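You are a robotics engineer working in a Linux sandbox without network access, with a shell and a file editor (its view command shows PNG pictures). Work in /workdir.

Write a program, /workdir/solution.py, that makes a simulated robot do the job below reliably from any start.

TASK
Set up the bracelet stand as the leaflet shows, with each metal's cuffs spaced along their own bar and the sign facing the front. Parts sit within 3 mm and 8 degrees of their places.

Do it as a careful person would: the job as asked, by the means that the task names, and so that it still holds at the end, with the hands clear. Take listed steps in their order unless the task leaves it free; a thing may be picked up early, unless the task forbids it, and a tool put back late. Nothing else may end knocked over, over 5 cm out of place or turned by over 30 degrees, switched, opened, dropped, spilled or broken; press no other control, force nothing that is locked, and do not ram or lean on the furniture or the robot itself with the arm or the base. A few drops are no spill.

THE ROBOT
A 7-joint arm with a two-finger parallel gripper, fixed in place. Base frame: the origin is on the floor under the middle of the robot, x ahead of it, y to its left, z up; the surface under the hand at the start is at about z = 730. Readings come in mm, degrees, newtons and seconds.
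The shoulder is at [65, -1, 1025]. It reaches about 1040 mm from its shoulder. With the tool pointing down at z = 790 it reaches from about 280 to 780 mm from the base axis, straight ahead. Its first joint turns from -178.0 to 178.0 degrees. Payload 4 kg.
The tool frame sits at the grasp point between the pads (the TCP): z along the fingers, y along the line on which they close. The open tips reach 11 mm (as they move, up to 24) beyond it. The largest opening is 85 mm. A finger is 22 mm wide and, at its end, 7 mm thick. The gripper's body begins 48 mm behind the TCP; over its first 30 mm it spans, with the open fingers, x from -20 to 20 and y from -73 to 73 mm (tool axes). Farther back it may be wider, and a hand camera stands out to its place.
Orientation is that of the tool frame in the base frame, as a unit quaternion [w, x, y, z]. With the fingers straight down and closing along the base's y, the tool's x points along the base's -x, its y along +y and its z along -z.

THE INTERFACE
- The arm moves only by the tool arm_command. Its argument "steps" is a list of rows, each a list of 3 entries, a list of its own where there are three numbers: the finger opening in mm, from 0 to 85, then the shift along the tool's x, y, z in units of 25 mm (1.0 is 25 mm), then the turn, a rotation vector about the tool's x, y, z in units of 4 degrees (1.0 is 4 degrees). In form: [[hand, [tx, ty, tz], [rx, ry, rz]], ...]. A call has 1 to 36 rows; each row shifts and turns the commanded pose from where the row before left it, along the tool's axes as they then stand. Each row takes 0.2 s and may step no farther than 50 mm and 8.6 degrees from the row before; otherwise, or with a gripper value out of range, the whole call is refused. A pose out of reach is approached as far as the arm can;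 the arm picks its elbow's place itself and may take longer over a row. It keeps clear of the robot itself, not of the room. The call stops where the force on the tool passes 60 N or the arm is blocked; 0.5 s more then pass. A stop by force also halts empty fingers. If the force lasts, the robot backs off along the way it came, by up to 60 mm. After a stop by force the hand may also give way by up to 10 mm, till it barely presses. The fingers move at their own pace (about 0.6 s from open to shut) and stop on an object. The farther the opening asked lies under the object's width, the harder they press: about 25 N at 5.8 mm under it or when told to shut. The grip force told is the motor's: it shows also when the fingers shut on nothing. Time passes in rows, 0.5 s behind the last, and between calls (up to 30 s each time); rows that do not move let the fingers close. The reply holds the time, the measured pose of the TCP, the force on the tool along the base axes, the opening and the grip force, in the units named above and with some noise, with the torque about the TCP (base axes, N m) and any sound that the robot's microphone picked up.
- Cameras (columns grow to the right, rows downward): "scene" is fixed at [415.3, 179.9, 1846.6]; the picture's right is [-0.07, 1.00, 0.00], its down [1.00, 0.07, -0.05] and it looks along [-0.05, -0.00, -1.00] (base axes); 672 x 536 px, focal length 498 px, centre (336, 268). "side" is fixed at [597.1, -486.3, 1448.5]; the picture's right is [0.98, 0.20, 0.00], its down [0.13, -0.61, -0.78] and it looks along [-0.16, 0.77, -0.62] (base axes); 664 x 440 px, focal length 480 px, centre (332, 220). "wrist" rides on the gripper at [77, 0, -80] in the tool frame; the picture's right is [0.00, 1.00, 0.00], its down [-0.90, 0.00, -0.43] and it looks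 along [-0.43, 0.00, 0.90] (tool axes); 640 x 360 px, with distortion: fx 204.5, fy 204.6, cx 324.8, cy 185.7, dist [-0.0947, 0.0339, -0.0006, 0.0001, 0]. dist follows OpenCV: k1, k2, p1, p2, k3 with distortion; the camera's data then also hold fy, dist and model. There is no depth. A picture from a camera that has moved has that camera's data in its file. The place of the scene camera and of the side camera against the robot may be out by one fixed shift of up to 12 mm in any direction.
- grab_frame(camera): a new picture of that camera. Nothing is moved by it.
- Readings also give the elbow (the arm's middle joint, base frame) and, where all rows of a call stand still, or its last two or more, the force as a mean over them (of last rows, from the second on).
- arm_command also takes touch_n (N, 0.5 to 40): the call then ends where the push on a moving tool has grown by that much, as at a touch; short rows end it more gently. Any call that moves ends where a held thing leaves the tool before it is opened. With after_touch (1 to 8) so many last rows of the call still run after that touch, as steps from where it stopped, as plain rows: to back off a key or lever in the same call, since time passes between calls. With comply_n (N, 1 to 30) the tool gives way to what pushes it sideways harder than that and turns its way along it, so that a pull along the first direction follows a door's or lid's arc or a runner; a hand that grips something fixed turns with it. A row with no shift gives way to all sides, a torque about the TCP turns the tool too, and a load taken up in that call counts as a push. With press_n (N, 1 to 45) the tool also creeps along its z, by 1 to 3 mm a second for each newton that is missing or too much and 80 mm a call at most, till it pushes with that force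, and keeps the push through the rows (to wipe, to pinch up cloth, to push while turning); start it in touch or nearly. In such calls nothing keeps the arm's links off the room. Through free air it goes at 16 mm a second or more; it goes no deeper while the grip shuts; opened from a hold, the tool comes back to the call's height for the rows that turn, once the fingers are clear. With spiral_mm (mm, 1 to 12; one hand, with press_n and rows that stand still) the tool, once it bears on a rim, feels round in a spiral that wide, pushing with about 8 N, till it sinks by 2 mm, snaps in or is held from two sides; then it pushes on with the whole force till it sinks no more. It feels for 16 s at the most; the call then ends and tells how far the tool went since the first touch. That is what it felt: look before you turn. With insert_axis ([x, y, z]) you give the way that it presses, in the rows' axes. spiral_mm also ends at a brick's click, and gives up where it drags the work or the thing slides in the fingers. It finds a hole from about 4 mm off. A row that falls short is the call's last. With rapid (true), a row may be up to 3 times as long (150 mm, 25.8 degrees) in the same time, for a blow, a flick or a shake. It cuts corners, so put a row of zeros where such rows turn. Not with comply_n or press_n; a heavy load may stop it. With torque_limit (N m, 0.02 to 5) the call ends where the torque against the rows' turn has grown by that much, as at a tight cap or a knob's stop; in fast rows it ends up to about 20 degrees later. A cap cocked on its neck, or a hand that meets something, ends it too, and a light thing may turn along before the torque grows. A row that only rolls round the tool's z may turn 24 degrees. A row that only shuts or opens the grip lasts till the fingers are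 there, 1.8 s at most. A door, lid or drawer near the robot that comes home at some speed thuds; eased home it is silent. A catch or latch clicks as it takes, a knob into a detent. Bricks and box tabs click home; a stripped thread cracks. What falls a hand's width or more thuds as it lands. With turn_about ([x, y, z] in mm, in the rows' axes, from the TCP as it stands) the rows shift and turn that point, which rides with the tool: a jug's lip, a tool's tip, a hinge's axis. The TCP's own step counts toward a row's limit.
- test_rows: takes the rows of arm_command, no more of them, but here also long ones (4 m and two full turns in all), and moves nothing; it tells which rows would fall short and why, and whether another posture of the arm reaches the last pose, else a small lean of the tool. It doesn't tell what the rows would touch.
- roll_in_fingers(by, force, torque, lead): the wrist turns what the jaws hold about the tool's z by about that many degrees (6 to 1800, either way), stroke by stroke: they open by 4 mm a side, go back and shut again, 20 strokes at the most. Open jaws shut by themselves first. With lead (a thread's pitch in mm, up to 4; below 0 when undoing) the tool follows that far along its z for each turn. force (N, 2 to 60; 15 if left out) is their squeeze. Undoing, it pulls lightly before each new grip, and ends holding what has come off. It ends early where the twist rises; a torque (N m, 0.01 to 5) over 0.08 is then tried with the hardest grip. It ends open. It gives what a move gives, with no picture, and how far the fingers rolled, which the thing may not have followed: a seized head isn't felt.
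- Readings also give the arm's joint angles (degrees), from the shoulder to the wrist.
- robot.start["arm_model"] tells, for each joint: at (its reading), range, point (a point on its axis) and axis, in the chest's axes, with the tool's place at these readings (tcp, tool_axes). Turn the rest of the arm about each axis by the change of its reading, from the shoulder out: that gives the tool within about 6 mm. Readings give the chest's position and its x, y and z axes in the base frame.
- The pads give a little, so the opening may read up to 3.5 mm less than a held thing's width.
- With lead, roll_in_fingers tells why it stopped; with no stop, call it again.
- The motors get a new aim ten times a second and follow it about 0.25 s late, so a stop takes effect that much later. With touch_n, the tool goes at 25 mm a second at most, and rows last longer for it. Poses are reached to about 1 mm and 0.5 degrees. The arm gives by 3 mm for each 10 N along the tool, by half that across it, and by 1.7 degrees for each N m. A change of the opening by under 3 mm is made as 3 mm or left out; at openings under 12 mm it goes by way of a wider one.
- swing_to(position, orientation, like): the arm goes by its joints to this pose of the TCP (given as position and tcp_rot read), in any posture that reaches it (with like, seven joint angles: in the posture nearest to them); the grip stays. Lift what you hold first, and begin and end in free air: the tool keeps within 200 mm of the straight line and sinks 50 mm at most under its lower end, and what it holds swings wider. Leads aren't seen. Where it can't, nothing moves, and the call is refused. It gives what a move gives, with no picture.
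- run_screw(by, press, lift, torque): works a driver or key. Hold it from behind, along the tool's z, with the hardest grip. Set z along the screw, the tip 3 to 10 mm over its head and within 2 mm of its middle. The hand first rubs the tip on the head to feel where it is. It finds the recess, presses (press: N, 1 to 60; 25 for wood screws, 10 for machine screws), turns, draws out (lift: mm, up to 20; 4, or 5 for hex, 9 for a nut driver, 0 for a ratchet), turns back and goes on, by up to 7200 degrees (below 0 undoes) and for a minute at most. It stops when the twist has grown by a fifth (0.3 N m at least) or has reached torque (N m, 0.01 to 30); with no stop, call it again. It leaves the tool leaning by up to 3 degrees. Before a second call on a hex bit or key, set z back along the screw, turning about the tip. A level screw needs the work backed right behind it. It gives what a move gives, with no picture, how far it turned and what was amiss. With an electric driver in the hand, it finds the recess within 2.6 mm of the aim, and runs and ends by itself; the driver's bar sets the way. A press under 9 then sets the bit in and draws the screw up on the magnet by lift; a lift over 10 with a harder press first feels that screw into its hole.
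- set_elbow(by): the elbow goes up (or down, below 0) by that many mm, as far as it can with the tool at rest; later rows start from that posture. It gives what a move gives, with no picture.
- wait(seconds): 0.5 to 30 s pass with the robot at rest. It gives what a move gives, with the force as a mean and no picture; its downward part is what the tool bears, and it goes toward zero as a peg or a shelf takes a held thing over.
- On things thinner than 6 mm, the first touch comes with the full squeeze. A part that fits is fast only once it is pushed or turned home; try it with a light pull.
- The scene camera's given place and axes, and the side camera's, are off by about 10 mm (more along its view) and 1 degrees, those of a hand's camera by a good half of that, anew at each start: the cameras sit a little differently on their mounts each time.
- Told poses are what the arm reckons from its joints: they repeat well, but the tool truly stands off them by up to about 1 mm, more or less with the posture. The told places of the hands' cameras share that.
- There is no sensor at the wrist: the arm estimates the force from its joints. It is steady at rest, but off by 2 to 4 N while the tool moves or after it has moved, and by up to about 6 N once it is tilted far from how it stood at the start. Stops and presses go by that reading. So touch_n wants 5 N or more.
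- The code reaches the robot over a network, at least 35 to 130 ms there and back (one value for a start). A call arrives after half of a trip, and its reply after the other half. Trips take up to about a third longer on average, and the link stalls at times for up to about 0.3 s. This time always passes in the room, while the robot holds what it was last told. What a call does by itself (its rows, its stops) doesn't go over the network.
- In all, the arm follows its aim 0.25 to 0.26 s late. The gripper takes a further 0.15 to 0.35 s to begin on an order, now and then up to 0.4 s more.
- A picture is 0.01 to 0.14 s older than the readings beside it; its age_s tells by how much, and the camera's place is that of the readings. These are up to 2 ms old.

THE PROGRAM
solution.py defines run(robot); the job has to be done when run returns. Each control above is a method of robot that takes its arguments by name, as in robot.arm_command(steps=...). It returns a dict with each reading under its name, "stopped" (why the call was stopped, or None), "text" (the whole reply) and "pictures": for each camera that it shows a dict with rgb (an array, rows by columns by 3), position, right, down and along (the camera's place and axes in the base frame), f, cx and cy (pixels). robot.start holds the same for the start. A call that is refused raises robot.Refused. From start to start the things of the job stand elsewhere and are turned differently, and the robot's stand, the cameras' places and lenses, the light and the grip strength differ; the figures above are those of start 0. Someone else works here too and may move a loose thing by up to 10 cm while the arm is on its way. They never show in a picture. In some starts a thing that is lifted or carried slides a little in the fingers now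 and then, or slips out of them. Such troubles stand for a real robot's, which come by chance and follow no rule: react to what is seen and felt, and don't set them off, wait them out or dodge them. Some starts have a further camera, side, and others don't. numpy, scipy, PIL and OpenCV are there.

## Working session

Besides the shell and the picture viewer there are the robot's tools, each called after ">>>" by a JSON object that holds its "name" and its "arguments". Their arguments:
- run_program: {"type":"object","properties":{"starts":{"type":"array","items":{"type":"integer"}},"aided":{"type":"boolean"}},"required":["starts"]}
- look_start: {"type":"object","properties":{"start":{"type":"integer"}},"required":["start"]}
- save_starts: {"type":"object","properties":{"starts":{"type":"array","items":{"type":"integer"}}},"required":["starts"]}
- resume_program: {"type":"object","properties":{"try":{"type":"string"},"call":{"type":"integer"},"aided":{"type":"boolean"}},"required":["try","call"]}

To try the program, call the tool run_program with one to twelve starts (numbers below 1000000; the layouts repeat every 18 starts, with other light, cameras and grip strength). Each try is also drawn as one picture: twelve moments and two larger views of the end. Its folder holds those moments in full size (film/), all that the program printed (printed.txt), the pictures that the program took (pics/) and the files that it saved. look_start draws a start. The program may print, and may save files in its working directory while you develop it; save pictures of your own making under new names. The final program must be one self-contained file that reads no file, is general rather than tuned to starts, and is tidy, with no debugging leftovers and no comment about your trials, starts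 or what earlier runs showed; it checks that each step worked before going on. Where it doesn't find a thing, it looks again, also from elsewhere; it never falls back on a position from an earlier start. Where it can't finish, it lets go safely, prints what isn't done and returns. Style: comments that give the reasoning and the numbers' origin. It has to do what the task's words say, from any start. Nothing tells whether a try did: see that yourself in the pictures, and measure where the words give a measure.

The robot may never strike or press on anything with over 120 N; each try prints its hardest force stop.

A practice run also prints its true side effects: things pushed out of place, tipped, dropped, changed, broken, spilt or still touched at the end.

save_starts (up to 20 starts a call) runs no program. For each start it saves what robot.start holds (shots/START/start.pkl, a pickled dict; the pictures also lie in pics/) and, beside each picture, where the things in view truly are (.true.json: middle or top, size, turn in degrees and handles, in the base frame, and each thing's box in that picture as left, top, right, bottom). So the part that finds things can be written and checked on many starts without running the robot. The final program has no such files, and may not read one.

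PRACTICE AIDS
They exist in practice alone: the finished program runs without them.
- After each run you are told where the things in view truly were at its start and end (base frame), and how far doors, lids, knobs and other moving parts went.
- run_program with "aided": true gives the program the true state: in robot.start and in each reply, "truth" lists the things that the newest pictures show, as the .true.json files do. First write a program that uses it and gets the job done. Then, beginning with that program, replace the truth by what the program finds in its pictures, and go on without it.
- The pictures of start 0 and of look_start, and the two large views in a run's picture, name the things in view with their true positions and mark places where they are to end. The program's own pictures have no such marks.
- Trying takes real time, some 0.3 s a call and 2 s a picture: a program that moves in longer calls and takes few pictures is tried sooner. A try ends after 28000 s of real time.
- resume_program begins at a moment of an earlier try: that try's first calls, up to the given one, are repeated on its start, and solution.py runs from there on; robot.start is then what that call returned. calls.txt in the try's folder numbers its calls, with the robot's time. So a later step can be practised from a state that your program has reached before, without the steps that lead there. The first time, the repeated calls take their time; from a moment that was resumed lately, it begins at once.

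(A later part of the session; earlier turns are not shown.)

>>> {"name": "run_program", "arguments": {"starts": [3,7,11,14]}}

```text
start 3: the program ran to its end; ended at 1837 s after 972 calls; force stops 0; side effects: none; picture: runs/056_start3/film.png
truly, at the start (base frame, mm): stepped side middle [252.0, 654.0, 811.0], turned -45.0 degrees; stepped side middle [286.0, 620.0, 811.0], turned -45.0 degrees; velvet bar middle [316.0, 576.0, 751.0], turned 45.0 degrees; velvet bar middle [355.0, 537.0, 751.0], turned 45.0 degrees; velvet bar middle [394.0, 499.0, 751.0], turned 45.0 degrees; copper cuff middle [728.0, 122.0, 776.0], turned -45.0 degrees; copper cuff middle [623.0, 86.0, 776.0], turned -45.0 degrees; copper cuff middle [832.0, 159.0, 776.0], turned -45.0 degrees; brass cuff middle [691.0, 18.0, 776.0], turned -45.0 degrees; brass cuff middle [694.0, 156.0, 776.0], turned -45.0 degrees; brass cuff middle [798.0, 193.0, 776.0], turned -45.0 degrees; aluminium cuff middle [764.0, 227.0, 776.0], turned -45.0 degrees; aluminium cuff middle [762.0, 88.0, 776.0], turned -45.0 degrees; aluminium cuff middle [657.0, 52.0, 776.0], turned -45.0 degrees; shop sign middle [230.0, 433.0, 760.0], turned -45.0 degrees; ring post middle [593.0, 444.0, 776.0], turned 62.0 degrees
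truly, at the end (base frame, mm): stepped side middle [413.0, 384.0, 816.0], turned -46.0 degrees; stepped side middle [551.0, 241.0, 816.0], turned -46.0 degrees; velvet bar middle [527.0, 355.0, 878.0], turned -46.0 degrees; velvet bar middle [482.0, 313.0, 848.0], turned -46.0 degrees; velvet bar middle [437.0, 270.0, 818.0], turned -46.0 degrees; copper cuff middle [437.0, 270.0, 805.0], turned -46.0 degrees; copper cuff middle [399.0, 310.0, 805.0], turned -46.0 degrees; copper cuff middle [475.0, 230.0, 805.0], turned -46.0 degrees; brass cuff middle [444.0, 352.0, 835.0], turned -46.0 degrees; brass cuff middle [482.0, 312.0, 835.0], turned -45.0 degrees; brass cuff middle [520.0, 273.0, 835.0], turned -45.0 degrees; aluminium cuff middle [566.0, 316.0, 865.0], turned -46.0 degrees; aluminium cuff middle [527.0, 355.0, 865.0], turned -46.0 degrees; aluminium cuff middle [488.0, 395.0, 865.0], turned -46.0 degrees; shop sign middle [407.0, 241.0, 765.0], turned -46.0 degrees; ring post middle [564.0, 169.0, 782.0], turned 44.0 degrees
Trouble: the fingers, at 58 mm, do not hold the aluminium cuff as they should.
Trouble: practice push.
Trouble: the fingers, at 58 mm, do not hold the aluminium cuff as they should.
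The stand is set up.

start 7: the program ran to its end; ended at 1870 s after 1014 calls; force stops 0; side effects: none; picture: runs/056_start7/film.png
truly, at the start (base frame, mm): stepped side middle [491.0, 334.0, 811.0], turned -90.0 degrees; stepped side middle [491.0, 286.0, 811.0], turned -90.0 degrees; velvet bar middle [481.0, 234.0, 751.0], turned 0.0 degrees; velvet bar middle [481.0, 179.0, 751.0], turned 0.0 degrees; velvet bar middle [481.0, 124.0, 751.0], turned 0.0 degrees; copper cuff middle [451.0, -378.0, 776.0], turned -90.0 degrees; copper cuff middle [351.0, -330.0, 776.0], turned -90.0 degrees; copper cuff middle [551.0, -426.0, 776.0], turned -90.0 degrees; brass cuff middle [351.0, -426.0, 776.0], turned -90.0 degrees; brass cuff middle [451.0, -330.0, 776.0], turned -90.0 degrees; brass cuff middle [551.0, -378.0, 776.0], turned -90.0 degrees; aluminium cuff middle [551.0, -330.0, 776.0], turned -90.0 degrees; aluminium cuff middle [451.0, -426.0, 776.0], turned -90.0 degrees; aluminium cuff middle [351.0, -378.0, 776.0], turned -90.0 degrees; shop sign middle [319.0, 194.0, 760.0], turned -90.0 degrees; ring post middle [643.0, 92.0, 767.0], turned -41.0 degrees
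truly, at the end (base frame, mm): stepped side middle [393.0, 41.0, 816.0], turned -85.0 degrees; stepped side middle [411.0, -160.0, 816.0], turned -85.0 degrees; velvet bar middle [464.0, -53.0, 878.0], turned -85.0 degrees; velvet bar middle [402.0, -59.0, 848.0], turned -85.0 degrees; velvet bar middle [340.0, -64.0, 818.0], turned -85.0 degrees; copper cuff middle [340.0, -65.0, 805.0], turned -84.0 degrees; copper cuff middle [336.0, -10.0, 805.0], turned -84.0 degrees; copper cuff middle [345.0, -121.0, 805.0], turned -85.0 degrees; brass cuff middle [397.0, -4.0, 835.0], turned -85.0 degrees; brass cuff middle [402.0, -58.0, 835.0], turned -84.0 degrees; brass cuff middle [407.0, -113.0, 835.0], turned -84.0 degrees; aluminium cuff middle [469.0, -108.0, 865.0], turned -85.0 degrees; aluminium cuff middle [464.0, -52.0, 865.0], turned -85.0 degrees; aluminium cuff middle [459.0, 2.0, 865.0], turned -85.0 degrees; shop sign middle [298.0, -70.0, 765.0], turned -85.0 degrees; ring post middle [376.0, -223.0, 782.0], turned 94.0 degrees
Trouble: practice push.
Trouble: the fingers, at 58 mm, do not hold the aluminium cuff as they should.
Trouble: the fingers, at 58 mm, do not hold the aluminium cuff as they should.
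The stand is set up.

start 11: the program ran to its end; ended at 1469 s after 792 calls; force stops 0; side effects: none; picture: runs/056_start11/film.png
truly, at the start (base frame, mm): stepped side middle [441.0, 184.0, 811.0], turned -90.0 degrees; stepped side middle [441.0, 136.0, 811.0], turned -90.0 degrees; velvet bar middle [431.0, 84.0, 751.0], turned 0.0 degrees; velvet bar middle [431.0, 29.0, 751.0], turned 0.0 degrees; velvet bar middle [431.0, -26.0, 751.0], turned 0.0 degrees; copper cuff middle [401.0, -528.0, 776.0], turned -90.0 degrees; copper cuff middle [301.0, -480.0, 776.0], turned -90.0 degrees; copper cuff middle [501.0, -576.0, 776.0], turned -90.0 degrees; brass cuff middle [301.0, -576.0, 776.0], turned -90.0 degrees; brass cuff middle [401.0, -480.0, 776.0], turned -90.0 degrees; brass cuff middle [501.0, -528.0, 776.0], turned -90.0 degrees; aluminium cuff middle [501.0, -480.0, 776.0], turned -90.0 degrees; aluminium cuff middle [401.0, -576.0, 776.0], turned -90.0 degrees; aluminium cuff middle [301.0, -528.0, 776.0], turned -90.0 degrees; shop sign middle [269.0, 44.0, 760.0], turned -90.0 degrees; ring post middle [589.0, 3.0, 767.0], turned 102.0 degrees
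truly, at the end (base frame, mm): stepped side middle [332.0, -117.0, 816.0], turned -82.0 degrees; stepped side middle [359.0, -315.0, 816.0], turned -82.0 degrees; velvet bar middle [407.0, -208.0, 878.0], turned -82.0 degrees; velvet bar middle [346.0, -216.0, 848.0], turned -82.0 degrees; velvet bar middle [285.0, -224.0, 818.0], turned -82.0 degrees; copper cuff middle [285.0, -224.0, 805.0], turned -82.0 degrees; copper cuff middle [277.0, -168.0, 805.0], turned -82.0 degrees; copper cuff middle [292.0, -279.0, 805.0], turned -82.0 degrees; brass cuff middle [338.0, -161.0, 835.0], turned -82.0 degrees; brass cuff middle [345.0, -216.0, 835.0], turned -82.0 degrees; brass cuff middle [353.0, -270.0, 835.0], turned -82.0 degrees; aluminium cuff middle [414.0, -261.0, 865.0], turned -82.0 degrees; aluminium cuff middle [407.0, -206.0, 865.0], turned -82.0 degrees; aluminium cuff middle [399.0, -152.0, 865.0], turned -82.0 degrees; shop sign middle [243.0, -229.0, 765.0], turned -82.0 degrees; ring post middle [328.0, -380.0, 782.0], turned 8.0 degrees
Trouble: practice push.
The stand is set up.

start 14: the program ran to its end; ended at 1447 s after 762 calls; force stops 0; side effects: none; picture: runs/056_start14/film.png
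truly, at the start (base frame, mm): stepped side middle [111.0, 654.0, 811.0], turned -45.0 degrees; stepped side middle [145.0, 620.0, 811.0], turned -45.0 degrees; velvet bar middle [175.0, 576.0, 751.0], turned 45.0 degrees; velvet bar middle [214.0, 537.0, 751.0], turned 45.0 degrees; velvet bar middle [252.0, 499.0, 751.0], turned 45.0 degrees; copper cuff middle [586.0, 122.0, 776.0], turned -45.0 degrees; copper cuff middle [482.0, 86.0, 776.0], turned -45.0 degrees; copper cuff middle [691.0, 159.0, 776.0], turned -45.0 degrees; brass cuff middle [549.0, 18.0, 776.0], turned -45.0 degrees; brass cuff middle [552.0, 156.0, 776.0], turned -45.0 degrees; brass cuff middle [657.0, 193.0, 776.0], turned -45.0 degrees; aluminium cuff middle [623.0, 227.0, 776.0], turned -45.0 degrees; aluminium cuff middle [620.0, 88.0, 776.0], turned -45.0 degrees; aluminium cuff middle [515.0, 52.0, 776.0], turned -45.0 degrees; shop sign middle [88.0, 433.0, 760.0], turned -45.0 degrees; ring post middle [641.0, 345.0, 767.0], turned 140.0 degrees
truly, at the end (base frame, mm): stepped side middle [273.0, 392.0, 816.0], turned -50.0 degrees; stepped side middle [400.0, 236.0, 816.0], turned -50.0 degrees; velvet bar middle [383.0, 355.0, 878.0], turned 129.0 degrees; velvet bar middle [335.0, 314.0, 848.0], turned 129.0 degrees; velvet bar middle [288.0, 275.0, 818.0], turned -51.0 degrees; copper cuff middle [289.0, 274.0, 805.0], turned -49.0 degrees; copper cuff middle [254.0, 317.0, 805.0], turned -48.0 degrees; copper cuff middle [324.0, 231.0, 805.0], turned -50.0 degrees; brass cuff middle [301.0, 357.0, 835.0], turned -50.0 degrees; brass cuff middle [336.0, 314.0, 835.0], turned -51.0 degrees; brass cuff middle [370.0, 272.0, 835.0], turned -50.0 degrees; aluminium cuff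 middle [417.0, 313.0, 865.0], turned -49.0 degrees; aluminium cuff middle [383.0, 356.0, 865.0], turned -51.0 degrees; aluminium cuff middle [348.0, 398.0, 865.0], turned -51.0 degrees; shop sign middle [257.0, 247.0, 765.0], turned -50.0 degrees; ring post middle [409.0, 165.0, 782.0], turned 40.0 degrees
Trouble: the fingers met something at the bar.
Trouble: practice push.
The stand is set up.
```

```bash
cd /workdir; for r in runs/056_*; do echo $r; grep "PUSH\|TROUBLE\|stock\|nudge\|square\|recheck\|confirm side\|inspect side" $r/log.txt | cut -c1-150; done
```

```text
runs/056_start11
[82]   inspect side [ 0.05  0.21  1.15  0.06  0.02 -0.15] 0.87 981 0.87 [0.59 0.85 0.86 0.76 0.87 0.52]
[107]   inspect side [-0.26  0.49  1.12  0.05  0.08  0.  ] 0.89 961 0.89 [0.62 0.87 0.87 0.58 0.89 0.51]
[297] PUSH [ 30.12 -26.76   0.     0.     0.     8.37] side
[297] TROUBLE practice push [-74.11  -5.59 258.74] 566.7
[319]   stock 0.84 [ 0.02  0.59  0.12  0.   -0.05 -0.  ] [ 22.41 -25.44   0.    -0.    -0.     7.75]
[375] plan nudge aluminium cuff 4.4 13 [-40.45  28.58 105.8   -0.    -0.     7.75]
[514] plan nudge brass cuff 4.4 13 [ 76.91 -18.02  75.8   -0.    -0.     7.75]
[538] plan nudge brass cuff 4.0 13 [ 76.91 -18.02  75.8   -0.    -0.     7.75]
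runs/056_start14
[72]   inspect side [0.15 0.13 1.09 0.07 0.06 0.19] 0.88 976 0.88 [0.87 0.86 0.84 0.85 0.88 0.5 ]
[95]   inspect side [ 0.22 -0.23  1.18  0.08  0.08 -0.05] 0.88 966 0.88 [0.87 0.86 0.85 0.52 0.88 0.5 ]
[101] TROUBLE the fingers met something at the bar [-174.5   115.35   66.95] 237.8
[113]   stock 0.83 [ 0.21 -0.15 -0.   -0.07 -0.14  0.05] [0. 0. 0. 0. 0. 0.]
[124]   recheck bar [-221.86   60.34   -5.85] 0.28 484 (np.float64(1.0187561642911525), np.float64(0.8896953219754423))
[132]   recheck bar [-221.86   60.34   -5.85] 0.25 457 (np.float64(0.2550282557289216), np.float64(1.0629443106539176))
[144]   stock 0.83 [ 0.03 -0.06  0.11 -0.02  0.03 -0.04] [0. 0. 0. 0. 0. 0.]
[308] PUSH [ 34.2  -13.92   0.     0.     0.    -5.57] side
[308] TROUBLE practice push [135.13  11.8  256.86] 633.2
[331]   stock 0.85 [-0.09  0.54 -0.76  0.02 -0.04 -0.04] [ 23.13 -11.53   0.    -0.    -0.    -5.21]
runs/056_start3
[29]   stock 0.94 [ 0.01 -0.04  0.35 -0.03 -0.    0.04] [0. 0. 0. 0. 0. 0.]
[94]   inspect side [ 0.12  0.58  1.11 -0.01  0.03 -0.13] 0.88 958 0.88 [0.85 0.84 0.85 0.85 0.89 0.53]
[123]   inspect side [-0.45  0.84  1.26  0.06  0.09 -0.04] 0.89 945 0.89 [0.87 0.87 0.88 0.69 0.89 0.56]
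[263] plan nudge aluminium cuff 4.2 58 [  0.   62.  105.8   0.   -0.   -0. ]
[273] TROUBLE the fingers, at 58 mm, do not hold the aluminium cuff as they should [ 14.69  56.1  173.73] 539.4
[285]   stock 0.87 [-0.23  0.06 -0.37 -0.01 -0.05 -0.02] [0. 0. 0. 0. 0. 0.]
[322] plan nudge aluminium cuff 4.1 58 [  0.   62.  105.8  -0.    0.    0. ]
[329] PUSH [ 39.43 -12.41   0.     0.     0.    -1.94] side
[329] TROUBLE practice push [-63.81  26.51 257.39] 659.2
[351]   stock 0.84 [ 0.26  0.43  0.01  0.02  0.01 -0.03] [26.66 -9.24  0.    0.    0.   -1.43]
[385] plan nudge aluminium cuff 4.0 58 [ 28.21  52.74 105.8    0.     0.    -1.43]
[395] TROUBLE the fingers, at 58 mm, do not hold the aluminium cuff as they should [ 13.17  69.35 172.19] 802.9
[409]   stock 0.83 [-0.15  0.09  0.1   0.02  0.02  0.04] [26.66 -9.24  0.    0.    0.   -1.43]
[455] plan nudge aluminium cuff 4.2 58 [ 28.21  52.74 105.8    0.     0.    -1.43]
[514] plan nudge aluminium cuff 4.3 58 [ 83.19  51.37 105.8    0.     0.    -1.43]
[543] plan nudge aluminium cuff 4.2 58 [ 83.19  51.37 105.8    0.     0.    -1.43]
[587] plan nudge aluminium cuff 4.1 58 [ 83.19  51.37 105.8    0.     0.    -1.43]
runs/056_start7
[74]   inspect side [ 0.29  0.95  1.18  0.04  0.12 -0.06] 0.87 994 0.87 [0.62 0.81 0.8  0.82 0.87 0.5 ]
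[97]   inspect side [-0.27  0.86  1.18  0.07  0.08 -0.09] 0.89 1002 0.89 [0.69 0.86 0.86 0.89 0.89 0.52]
[287] PUSH [ 26.71 -22.63   0.     0.     0.     8.8 ] side
[287] TROUBLE practice push [118.12  27.35 258.05] 552.9
[310]   stock 0.86 [-0.02  0.21 -0.1  -0.03 -0.01  0.02] [ 17.19 -19.58  -0.     0.     0.     5.1 ]
[363] plan nudge aluminium cuff 4.6 58 [ 11.67  42.18 105.8    0.     0.     5.1 ]
[371] TROUBLE the fingers, at 58 mm, do not hold the aluminium cuff as they should [ 27.34  61.76 171.91] 718.4
[383]   stock 0.83 [ 0.06 -0.23  0.04 -0.03 -0.06  0.01] [ 17.19 -19.58  -0.     0.     0.     5.1 ]
[392]   recheck sign [-237.27 -101.13  -15.98] 0.95 277 (np.float64(2.524293287204182), np.float64(2.1022490253846113))
[400]   recheck sign [-237.27 -101.13  -15.98] 0.47 385 (np.float64(1.090416227628541), np.float64(1.5127753827179333))
[412]   stock 0.82 [ 0.27 -0.02  0.21 -0.01 -0.02  0.03] [ 17.19 -19.58  -0.     0.     0.     5.1 ]
[467] plan nudge aluminium cuff 4.6 58 [ 11.67  42.18 105.8    0.     0.     5.1 ]
[475] TROUBLE the fingers, at 58 mm, do not hold the aluminium cuff as they should [ 27.18  63.4  171.5 ] 931.0
[489]   stock 0.83 [-0.36  0.15 -0.32 -0.01  0.02 -0.06] [ 17.19 -19.58  -0.     0.     0.     5.1 ]
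[539] plan nudge aluminium cuff 4.2 13 [ 11.67  42.18 105.8    0.     0.     5.1 ]
[565] plan nudge aluminium cuff 4.2 58 [ 66.46  47.07 105.8    0.     0.     5.1 ]
[598] plan nudge aluminium cuff 4.0 58 [ 66.46  47.07 105.8    0.     0.     5.1 ]
[630] plan nudge aluminium cuff 4.1 13 [ 66.46  47.07 105.8    0.     0.     5.1 ]
[693] plan nudge brass cuff 3.3 13 [-37.59 -24.47  75.8    0.     0.     5.1 ]
```

```bash
cd /workdir && cp -r src src_v14 && ls && wc -l src/*.py && grep -n "nudge\|righting" src/*.py
```

```text
__pycache__
build.py
cal7.pkl
calls.py
clr.py
core.py
cover.py
dbg.py
drops.py
e1.py
e10.py
e11.py
e12.py
e13.py
e14.py
e15.py
e16.py
e17.py
e18.py
e19.py
e2.py
e20.py
e21.py
e22.py
e23.py
e24.py
e25.py
e26.py
e27.py
e28.py
e29.py
e3.py
e30.py
e31.py
e32.py
e33.py
e34.py
e35.py
e36.py
e37.py
e38.py
e39.py
e4.py
e40.py
e41.py
e42.py
e43.py
e44.py
e45.py
e46.py
e5.py
e6.py
e7.py
e8.py
e9.py
ed.py
exp1.py
exp2.py
exp3.py
exp4.py
extra.py
lg.py
lib0.py
m1.py
m2.py
m3.py
m4.py
m5.py
m6.py
meas.py
mkpart.py
mkstate.py
mont.py
names.py
o1.txt
o2.txt
off.py
pic.py
pics
rows.txt
runs
shots
show.py
sl.sh
slips.py
solution.py
src
src_v1
src_v10
src_v11
src_v12
src_v13
src_v14
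src_v2
src_v3
src_v4
src_v5
src_v6
src_v7
src_v8
src_v9
start0
t1.py
t10.py
t11.py
t12.py
t13.py
t14.py
t15.py
t16.py
t17.py
t18.py
t19.py
t2.py
t20.py
t21.py
t22.py
t23.py
t24.py
t25.py
t26.py
t27.py
t28.py
t29.py
t3.py
t30.py
t31.py
t32.py
t33.py
t34.py
t35.py
t36.py
t37.py
t38.py
t39.py
t4.py
t40.py
t41.py
t42.py
t43.py
t44.py
t45.py
t46.py
t47.py
t48.py
t49.py
t5.py
t50.py
t51.py
t52.py
t53.py
t54.py
t55.py
t56.py
t57.py
t58.py
t59.py
t6.py
t60.py
t61.py
t62.py
t63.py
t64.py
t65.py
t66.py
t67.py
t68.py
t69.py
t7.py
t70.py
t71.py
t72.py
t73.py
t74.py
t75.py
t76.py
t77.py
t78.py
t79.py
t8.py
t80.py
t81.py
t82.py
t83.py
t84.py
t85.py
t86.py
t87.py
t88.py
t9.py
t90.py
t91.py
t92.py
t93.py
t94.py
t95.py
v
v_a.png
x_cuff.py
x_drop.py
x_fine.py
x_high.py
x_mess.py
x_post.py
x_push.py
x_rail.py
x_run.py
x_sign.py
x_state.py
x_state116.py
x_survey.py
x_truth2.py
x_truth_only.py
x_views.py
   255 src/a_geometry.py
   201 src/b_kit.py
   300 src/c_vision.py
   126 src/d_arm.py
   227 src/e_bench.py
   284 src/f_parts.py
   453 src/g_survey.py
   244 src/h_plan.py
   395 src/i_job.py
  2485 total
src/h_plan.py:124:    def righting(self, place):
src/i_job.py:139:def nudge(bench, cuff, place):
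src/i_job.py:141:    move = Planner(bench, cuff, cuff.twins[:1]).righting(place)
src/i_job.py:143:        log('plan nudge', cuff.name, round(move.room, 1), move.grip.width, to_twist(move.place))  # DBG
src/i_job.py:232:            if distance < 15 and roll >= least_roll and nudge(bench, part, hanger):
```

```bash
cd /workdir && cat src/h_plan.py
```

```text
# ---------------------------------------------------------------- planning a move

AMPLE_ROOM = 4
FAIR_ROOM = 0.7                                      # with less, a further stop is the safer way
LEAST_ROOM = -1.5                                    # the hand's solids are a little generous
HANDY_REACH = (380, 680)                             # from the robot's axis, most grips can be had
BY_WALL = WALL.moved(shift(10, 0, 0))                # here the hand gains no room to travel by going up
MOST_LEAN = 57                                       # degrees; beyond, the wrist gets near the table

# Take the part with grip, lift it along way_out and set it at place, with so much room for the hand.
Move = collections.namedtuple("Move", "room grip way_out place")


def backed(tool, distance):
    """The tool drawn upwards in the plane of its pads, so that open fingers slide off a part."""
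    closing = tool[:3, 1]
    return pose(distance * unit(Z - closing[2] * closing)) @ tool


def lean_of_hand(tool):
    return lean_of(-tool[:3, 2])


class Planner:
    """Finds grips and moves for one part, among the other things as they now lie."""

    def __init__(self, bench, part, twins=None):
        self.bench, self.part, self.obstacles = bench, part, bench.obstacles([part])
        self.twins = twins or part.twins
        self.rooms, self.grip_lists = {}, {}         # a search for stops asks for the same ones often

    def hand_room(self, poses, opening):
        return self.bench.room(poses, opening, [*self.obstacles, BY_WALL], spacing=4, enough=AMPLE_ROOM + 1)

    def slides_off(self, grip, tool):
        """Whether the open fingers, drawn up from this grip, stay clear of the part itself."""
        skin = apply(tool @ inverse(grip.T), self.part.shape.skin)
        passed = [apply(inverse(backed(tool, by)), skin) for by in range(5, self.part.overlook, 5)]
        return clearance(np.vstack(passed), hand_solids(round(grip.opening)), 0) > LEAST_ROOM

    def room_for(self, grip, way):
        """The open hand's clearance along a way that ends at the part, less a little if awkward."""
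        key = (grip.opening, np.round(way, 2).tobytes())
        if key not in self.rooms:
            self.rooms[key], joints = -np.inf, self.bench.posture(way[-1])
            if joints is not None and self.bench.posture(way[0]) is not None:
                # The tips come close to the ground by design: there they only must not touch it.
                room = self.hand_room([backed(way[-1], 3)] + way[:-1], grip.opening)
                if (room > LEAST_ROOM and self.hand_room(way[-1:], grip.width) > min(room - 1, 0.2)
                        and self.slides_off(grip, way[-1])):
                    self.rooms[key] = room - abs(joints[6]) / 250 - lean_of_hand(way[-1]) / 200
        return self.rooms[key]

    def grips(self, T):
        """The part's grips at T from above, but for those that have failed there."""
        key = T.tobytes()
        if key not in self.grip_lists:
            self.grip_lists[key] = [
                grip for grip in self.part.grips(T) if lean_of_hand(T @ grip.T) < MOST_LEAN
                and not any(max(apart(T @ grip.T, other)) < 9 for other in self.part.failed)]
        return self.grip_lists[key]

    def end_of(self, grip, place):
        """The room that this grip has at place, and the twin of place where it has the most."""
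        best = (-np.inf, place)
        for end in (place @ twin for twin in self.twins):
            if lean_of_hand(end @ grip.T) < MOST_LEAN:
                way = [T @ grip.T for T in self.part.way_to(end, self.bench.ground)]
                room = self.room_for(grip, [backed(way[-1], self.part.overlook)] + way)
                if room > best[0] + 0.01:
                    best = (room, end)
        return best

    def gaps(self, points):
        """How deep the points lie in the obstacles, below zero, and how near to each other cuff:
        a cuff's wall is too thin to get deep into."""
        cuffs = [cuff for cuff in self.bench.parts(Cuff) if cuff is not self.part]
        return np.r_[clearance(points, self.obstacles, 0), [clearance(points, c.solids(), 2) for c in cuffs]]

    def ways_out(self, T):
        """Paths on which the part at T catches on nothing: the first of its own ways or else, for
        each of 8 headings, the shortest that draws it level from under what is over it."""
        points, top = self.part.shape.edges[:, :3], up(self.part.overlook)
        allowed = self.gaps(apply(T, points)) - 1

        def is_free(way):
            return all(np.all(self.gaps(apply(on, points)) > allowed) for on in along_path([T] + way, 3))

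        def drawn(by):
            return [up(2.5) @ T, pose(by + 2.5 * Z) @ T, pose(by) @ top @ T]

        ways = [way for way in self.part.ways_out(T) if is_free(way)][:1]
        for ahead in map(heading, range(0, 360, 45)) if not ways else ():
            free = (drawn((far + 5) * ahead) for far in (5, 15, 25, 35, 45, 60, 85, 115)  # 5 mm to spare
                    if is_free(drawn(far * ahead)) and is_free(drawn((far + 5) * ahead)))
            ways += itertools.islice(free, 1)
        return sorted(ways, key=lambda way: apart(way[-1], T)[0])

    def move(self, T, place, ways_out, tight=False):
        """The first of the part's grips with ample room at T and at place, else the one with the most.

        For a tight move the fingers open by only 2.5 mm a side, and may brush what is around.
        """
        part, best = self.part, Move(LEAST_ROOM if tight else FAIR_ROOM, None, None, None)
        ups = np.array([(place @ twin)[2, :3] for twin in self.twins])
        for grip in self.grips(T) if ways_out else ():
            if np.min(ups @ grip.T[:3, 2]) > -np.cos(np.radians(MOST_LEAN)):
                continue
            tool, grip = T @ grip.T, grip._replace(opening=grip.width + 5) if tight else grip
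            room = self.room_for(grip, [backed(tool, by) for by in (part.overlook, 20, 0)])
            if room > best.room:
                room_there, end = self.end_of(grip, place)
                room = min(room, room_there + part.snug)
            for way in ways_out:
                if room > best.room and self.bench.posture(way[-1] @ grip.T) is not None:
                    lifted = along_path([tool] + [on @ grip.T for on in way], 20)
                    room_out = min(room, self.hand_room(lifted, grip.width) + 1)
                    if room_out > best.room:
                        best = Move(room_out, grip, way, end)
            if best.room > AMPLE_ROOM:
                break
        return best if best.grip else None

    def righting(self, place):
        """A move that lifts the part only just off its support and turns it towards place, as far
        as one grip allows; or None."""
        T = self.part.T
        level = min((place @ twin for twin in self.part.twins), key=lambda twin: apart(twin, T)[1])
        # Once let go, it may roll back by some degrees: a smaller step than 15 would gain too little.
        shares = [1, 0.6] + [share for share in (0.3, 0.2) if share * apart(level, T)[1] > 15]
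        ends = (pose(place[:3, 3], between(T, level, share)[:3, :3]) for share in shares)
        return next(filter(None, (self.move(T, end, [[up(2.5) @ T]]) for end in ends)), None)

    def open_places(self, lies):
        """The most open spot of level ground for the part, for each of these turns and 8 headings."""
        shape, places = self.part.shape, []
        solids = self.bench.solids([self.part]) + HOLDERS + SURROUNDINGS[1:]
        u, v = np.meshgrid(*map(np.arange, *WORK_AREA, (10, 10)))
        level = self.bench.ground.height(u, v).astype(np.float32)
        spots = np.c_[u.ravel(), v.ravel(), level.ravel() + 5]
        room = np.min([s.distance(spots) for s in solids], axis=0).reshape(u.shape)
        room = np.float32(np.minimum(room, 90) * over(TABLE, u, v, -30))
        if shape.radius < 80:                        # a small or thin part could drop into a slot
            room *= ~self.bench.ground.on_board(u, v)
        reach = np.linalg.norm(apply(self.bench.frame, spots)[:, :2], axis=1).reshape(u.shape)
        for lie, yaw in itertools.product(lies, range(0, 360, 45)):
            T = turn(Z, yaw) @ lie @ pose(-shape.middle)
            skin, footprint = apply(T, shape.skin), np.zeros((25, 25), np.uint8)
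            footprint[tuple(np.round(skin[:, 1::-1].T / 10).astype(int) + 12)] = 1
            free = cv2.erode(room, footprint, borderValue=0) * (np.clip(reach, *HANDY_REACH) == reach)
            free *= cv2.erode(level, footprint) == cv2.dilate(level, footprint)
            if free.max() > 8:
                spot = spots[np.argmax(free - abs(reach - np.mean(HANDY_REACH)) / 30)]
                places.append(pose(spot) @ up(-5 - skin[:, 2].min()) @ T)
        return places

    def stops(self):
        """The places where the part can be set down for a while."""
        part, others = self.part, self.bench.solids([self.part])
        # A part that has fallen into a tight spot may first have to be lifted out just as it lies.
        as_it_lies = [pose(rotation=part.T[:3, :3])] if lean_of(part.T[:3, 2]) > 15 else []
        racks = [T for T in part.racks if clearance(apply(T, part.shape.skin), others) > 15]
        return racks + self.open_places([*part.lies, *as_it_lies])

    def away_from(self, spot):
        """A move to a stop that leaves the hand room at that spot, or None.

        Whatever only leans on the part slides off as it is lifted.
        """
        part = self.part
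        ways_out = self.ways_out(part.T) or part.ways_out(part.T)[:1]
        far = [T for T in self.stops() if np.linalg.norm(apply(T, part.shape.skin) - spot, axis=1).min() > 70]
        return next(filter(None, (self.move(part.T, T, ways_out, tight)
                                  for tight in (False, True) for T in far)), None)

    def plan(self, place):
        """The part's next move: to place if some grip allows that, else to where it can be taken
        anew, on the way with the fewest such stops. None if there is no way."""
        part, ways_out = self.part, self.ways_out(self.part.T)
        direct = self.move(part.T, place, ways_out)
        if direct or not ways_out:
            return direct
        all_stops = [(T, self.ways_out(T)) for T in self.stops()]
        for tight in (False, True):
            stops, ends = all_stops, [place]
            while ends:
                first = next(filter(None, (self.move(part.T, end, ways_out, tight) for end in ends)), None)
                if first:
                    return first
                leads_on = [any(self.move(T, end, ways, tight) for end in ends) for T, ways in stops]
                ends = [T for (T, _), leads in zip(stops, leads_on) if leads]
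                stops = [stop for stop, leads in zip(stops, leads_on) if not leads]
        return None

    def slides(self):
        """Level shifts that the part is free to make, those that take it most into the open first."""
        part, skin = self.part, apply(self.part.T, self.part.shape.skin)
        foot = min(skin[:, 2].mean(), skin[:, 2].min() + 9.5)        # what is lower hardly hinders a grip
        walls = [s for s in self.obstacles if s.bounds[1, 2] > foot]
        gaps, own_yaw = self.gaps(skin), np.degrees(np.arctan2(part.T[1, 0], part.T[0, 0]))

        def worth(points):
            reach = np.linalg.norm(apply(self.bench.frame, points.mean(axis=0))[:2])
            space = np.min([s.distance(points) for s in walls], axis=0)
            return np.minimum(space, 50).mean() - abs(reach - np.clip(reach, *HANDY_REACH)) / 15

        found, rim = [], max(rim for rim in range(-30, 30, 2) if over(TABLE, *skin[:, :2].T, -rim - 2).all())
        for yaw in range(0, 360, 15) if gaps[0] > -4 else ():    # deeper in a solid, it stands in a holder
            best = (worth(skin) + 0.5, None)
            for distance in range(5, 201, 5):
                by = distance * heading(own_yaw + yaw)
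                on_table = over(TABLE, *(skin + by)[:, :2].T, -rim).all()
                if not on_table or np.any(self.gaps(skin + by) < gaps - 1.5):
                    break
                best = max(best, (worth(skin + by) - distance / 50, by), key=lambda slide: slide[0])
            found.append(best)
        found = [by for _, by in sorted(found, key=lambda slide: -slide[0]) if by is not None]
        return found + [by / 2 for by in found if np.linalg.norm(by) > 25]

    def push(self, by, beside=0):
        """The path of the shut fingers that pushes the part by that shift, or None. Low down and in
        line with its middle, it neither tips nor turns much; beside is a share of its half width."""
        bench, part, ahead, across = self.bench, self.part, unit(by), unit(np.cross(Z, by))
        skin = apply(part.T, part.shape.skin)
        aim = apply(part.T, part.shape.middle) + beside * np.ptp(skin @ across) / 2 * across
        heights = np.arange(skin[:, 2].min() + 4, skin[:, 2].max() - 2, 6)[:5]
        tilts = (0, 20, -20, 40, -40, 52, -52)
        for tilt, height, aside in itertools.product(tilts, heights, (90, -90, 0, 180)):
            yaw = np.degrees(np.arctan2(by[1], by[0])) + aside
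            corner = 11 * np.sin(np.radians(abs(tilt)))      # the tips' lowest corner, under their middle
            tool = shift(*aim[:2], height + corner) @ hand_down(yaw, tilt) @ up(-tip_reach(0))
            hand = apply(tool, hand_skin(0, 4))
            hand = hand[hand[:, 2] < skin[:, 2].max() + 1]
            back = next((back for back in np.arange(part.shape.radius + 60, -20, -3)
                         if clearance(hand - back * ahead, part.solids(), 1) < 1), None)
            if back is not None:
                start, end = pose(-(back + 7) * ahead) @ tool, pose(by - back * ahead) @ tool
                off = pose(-6 * ahead) @ end
                path = [start @ up(-80), start, end, off, off @ up(-80)]
                if (self.hand_room(path, 0) > 1 and all(bench.posture(T) is not None for T in path)
                        and bench.room(along_path(path[:2], 10), 0, part.solids(), spacing=4) > 2
                        and self.hand_room(along_path(path, 10), 0) > 1):
                    return path
        return None
```

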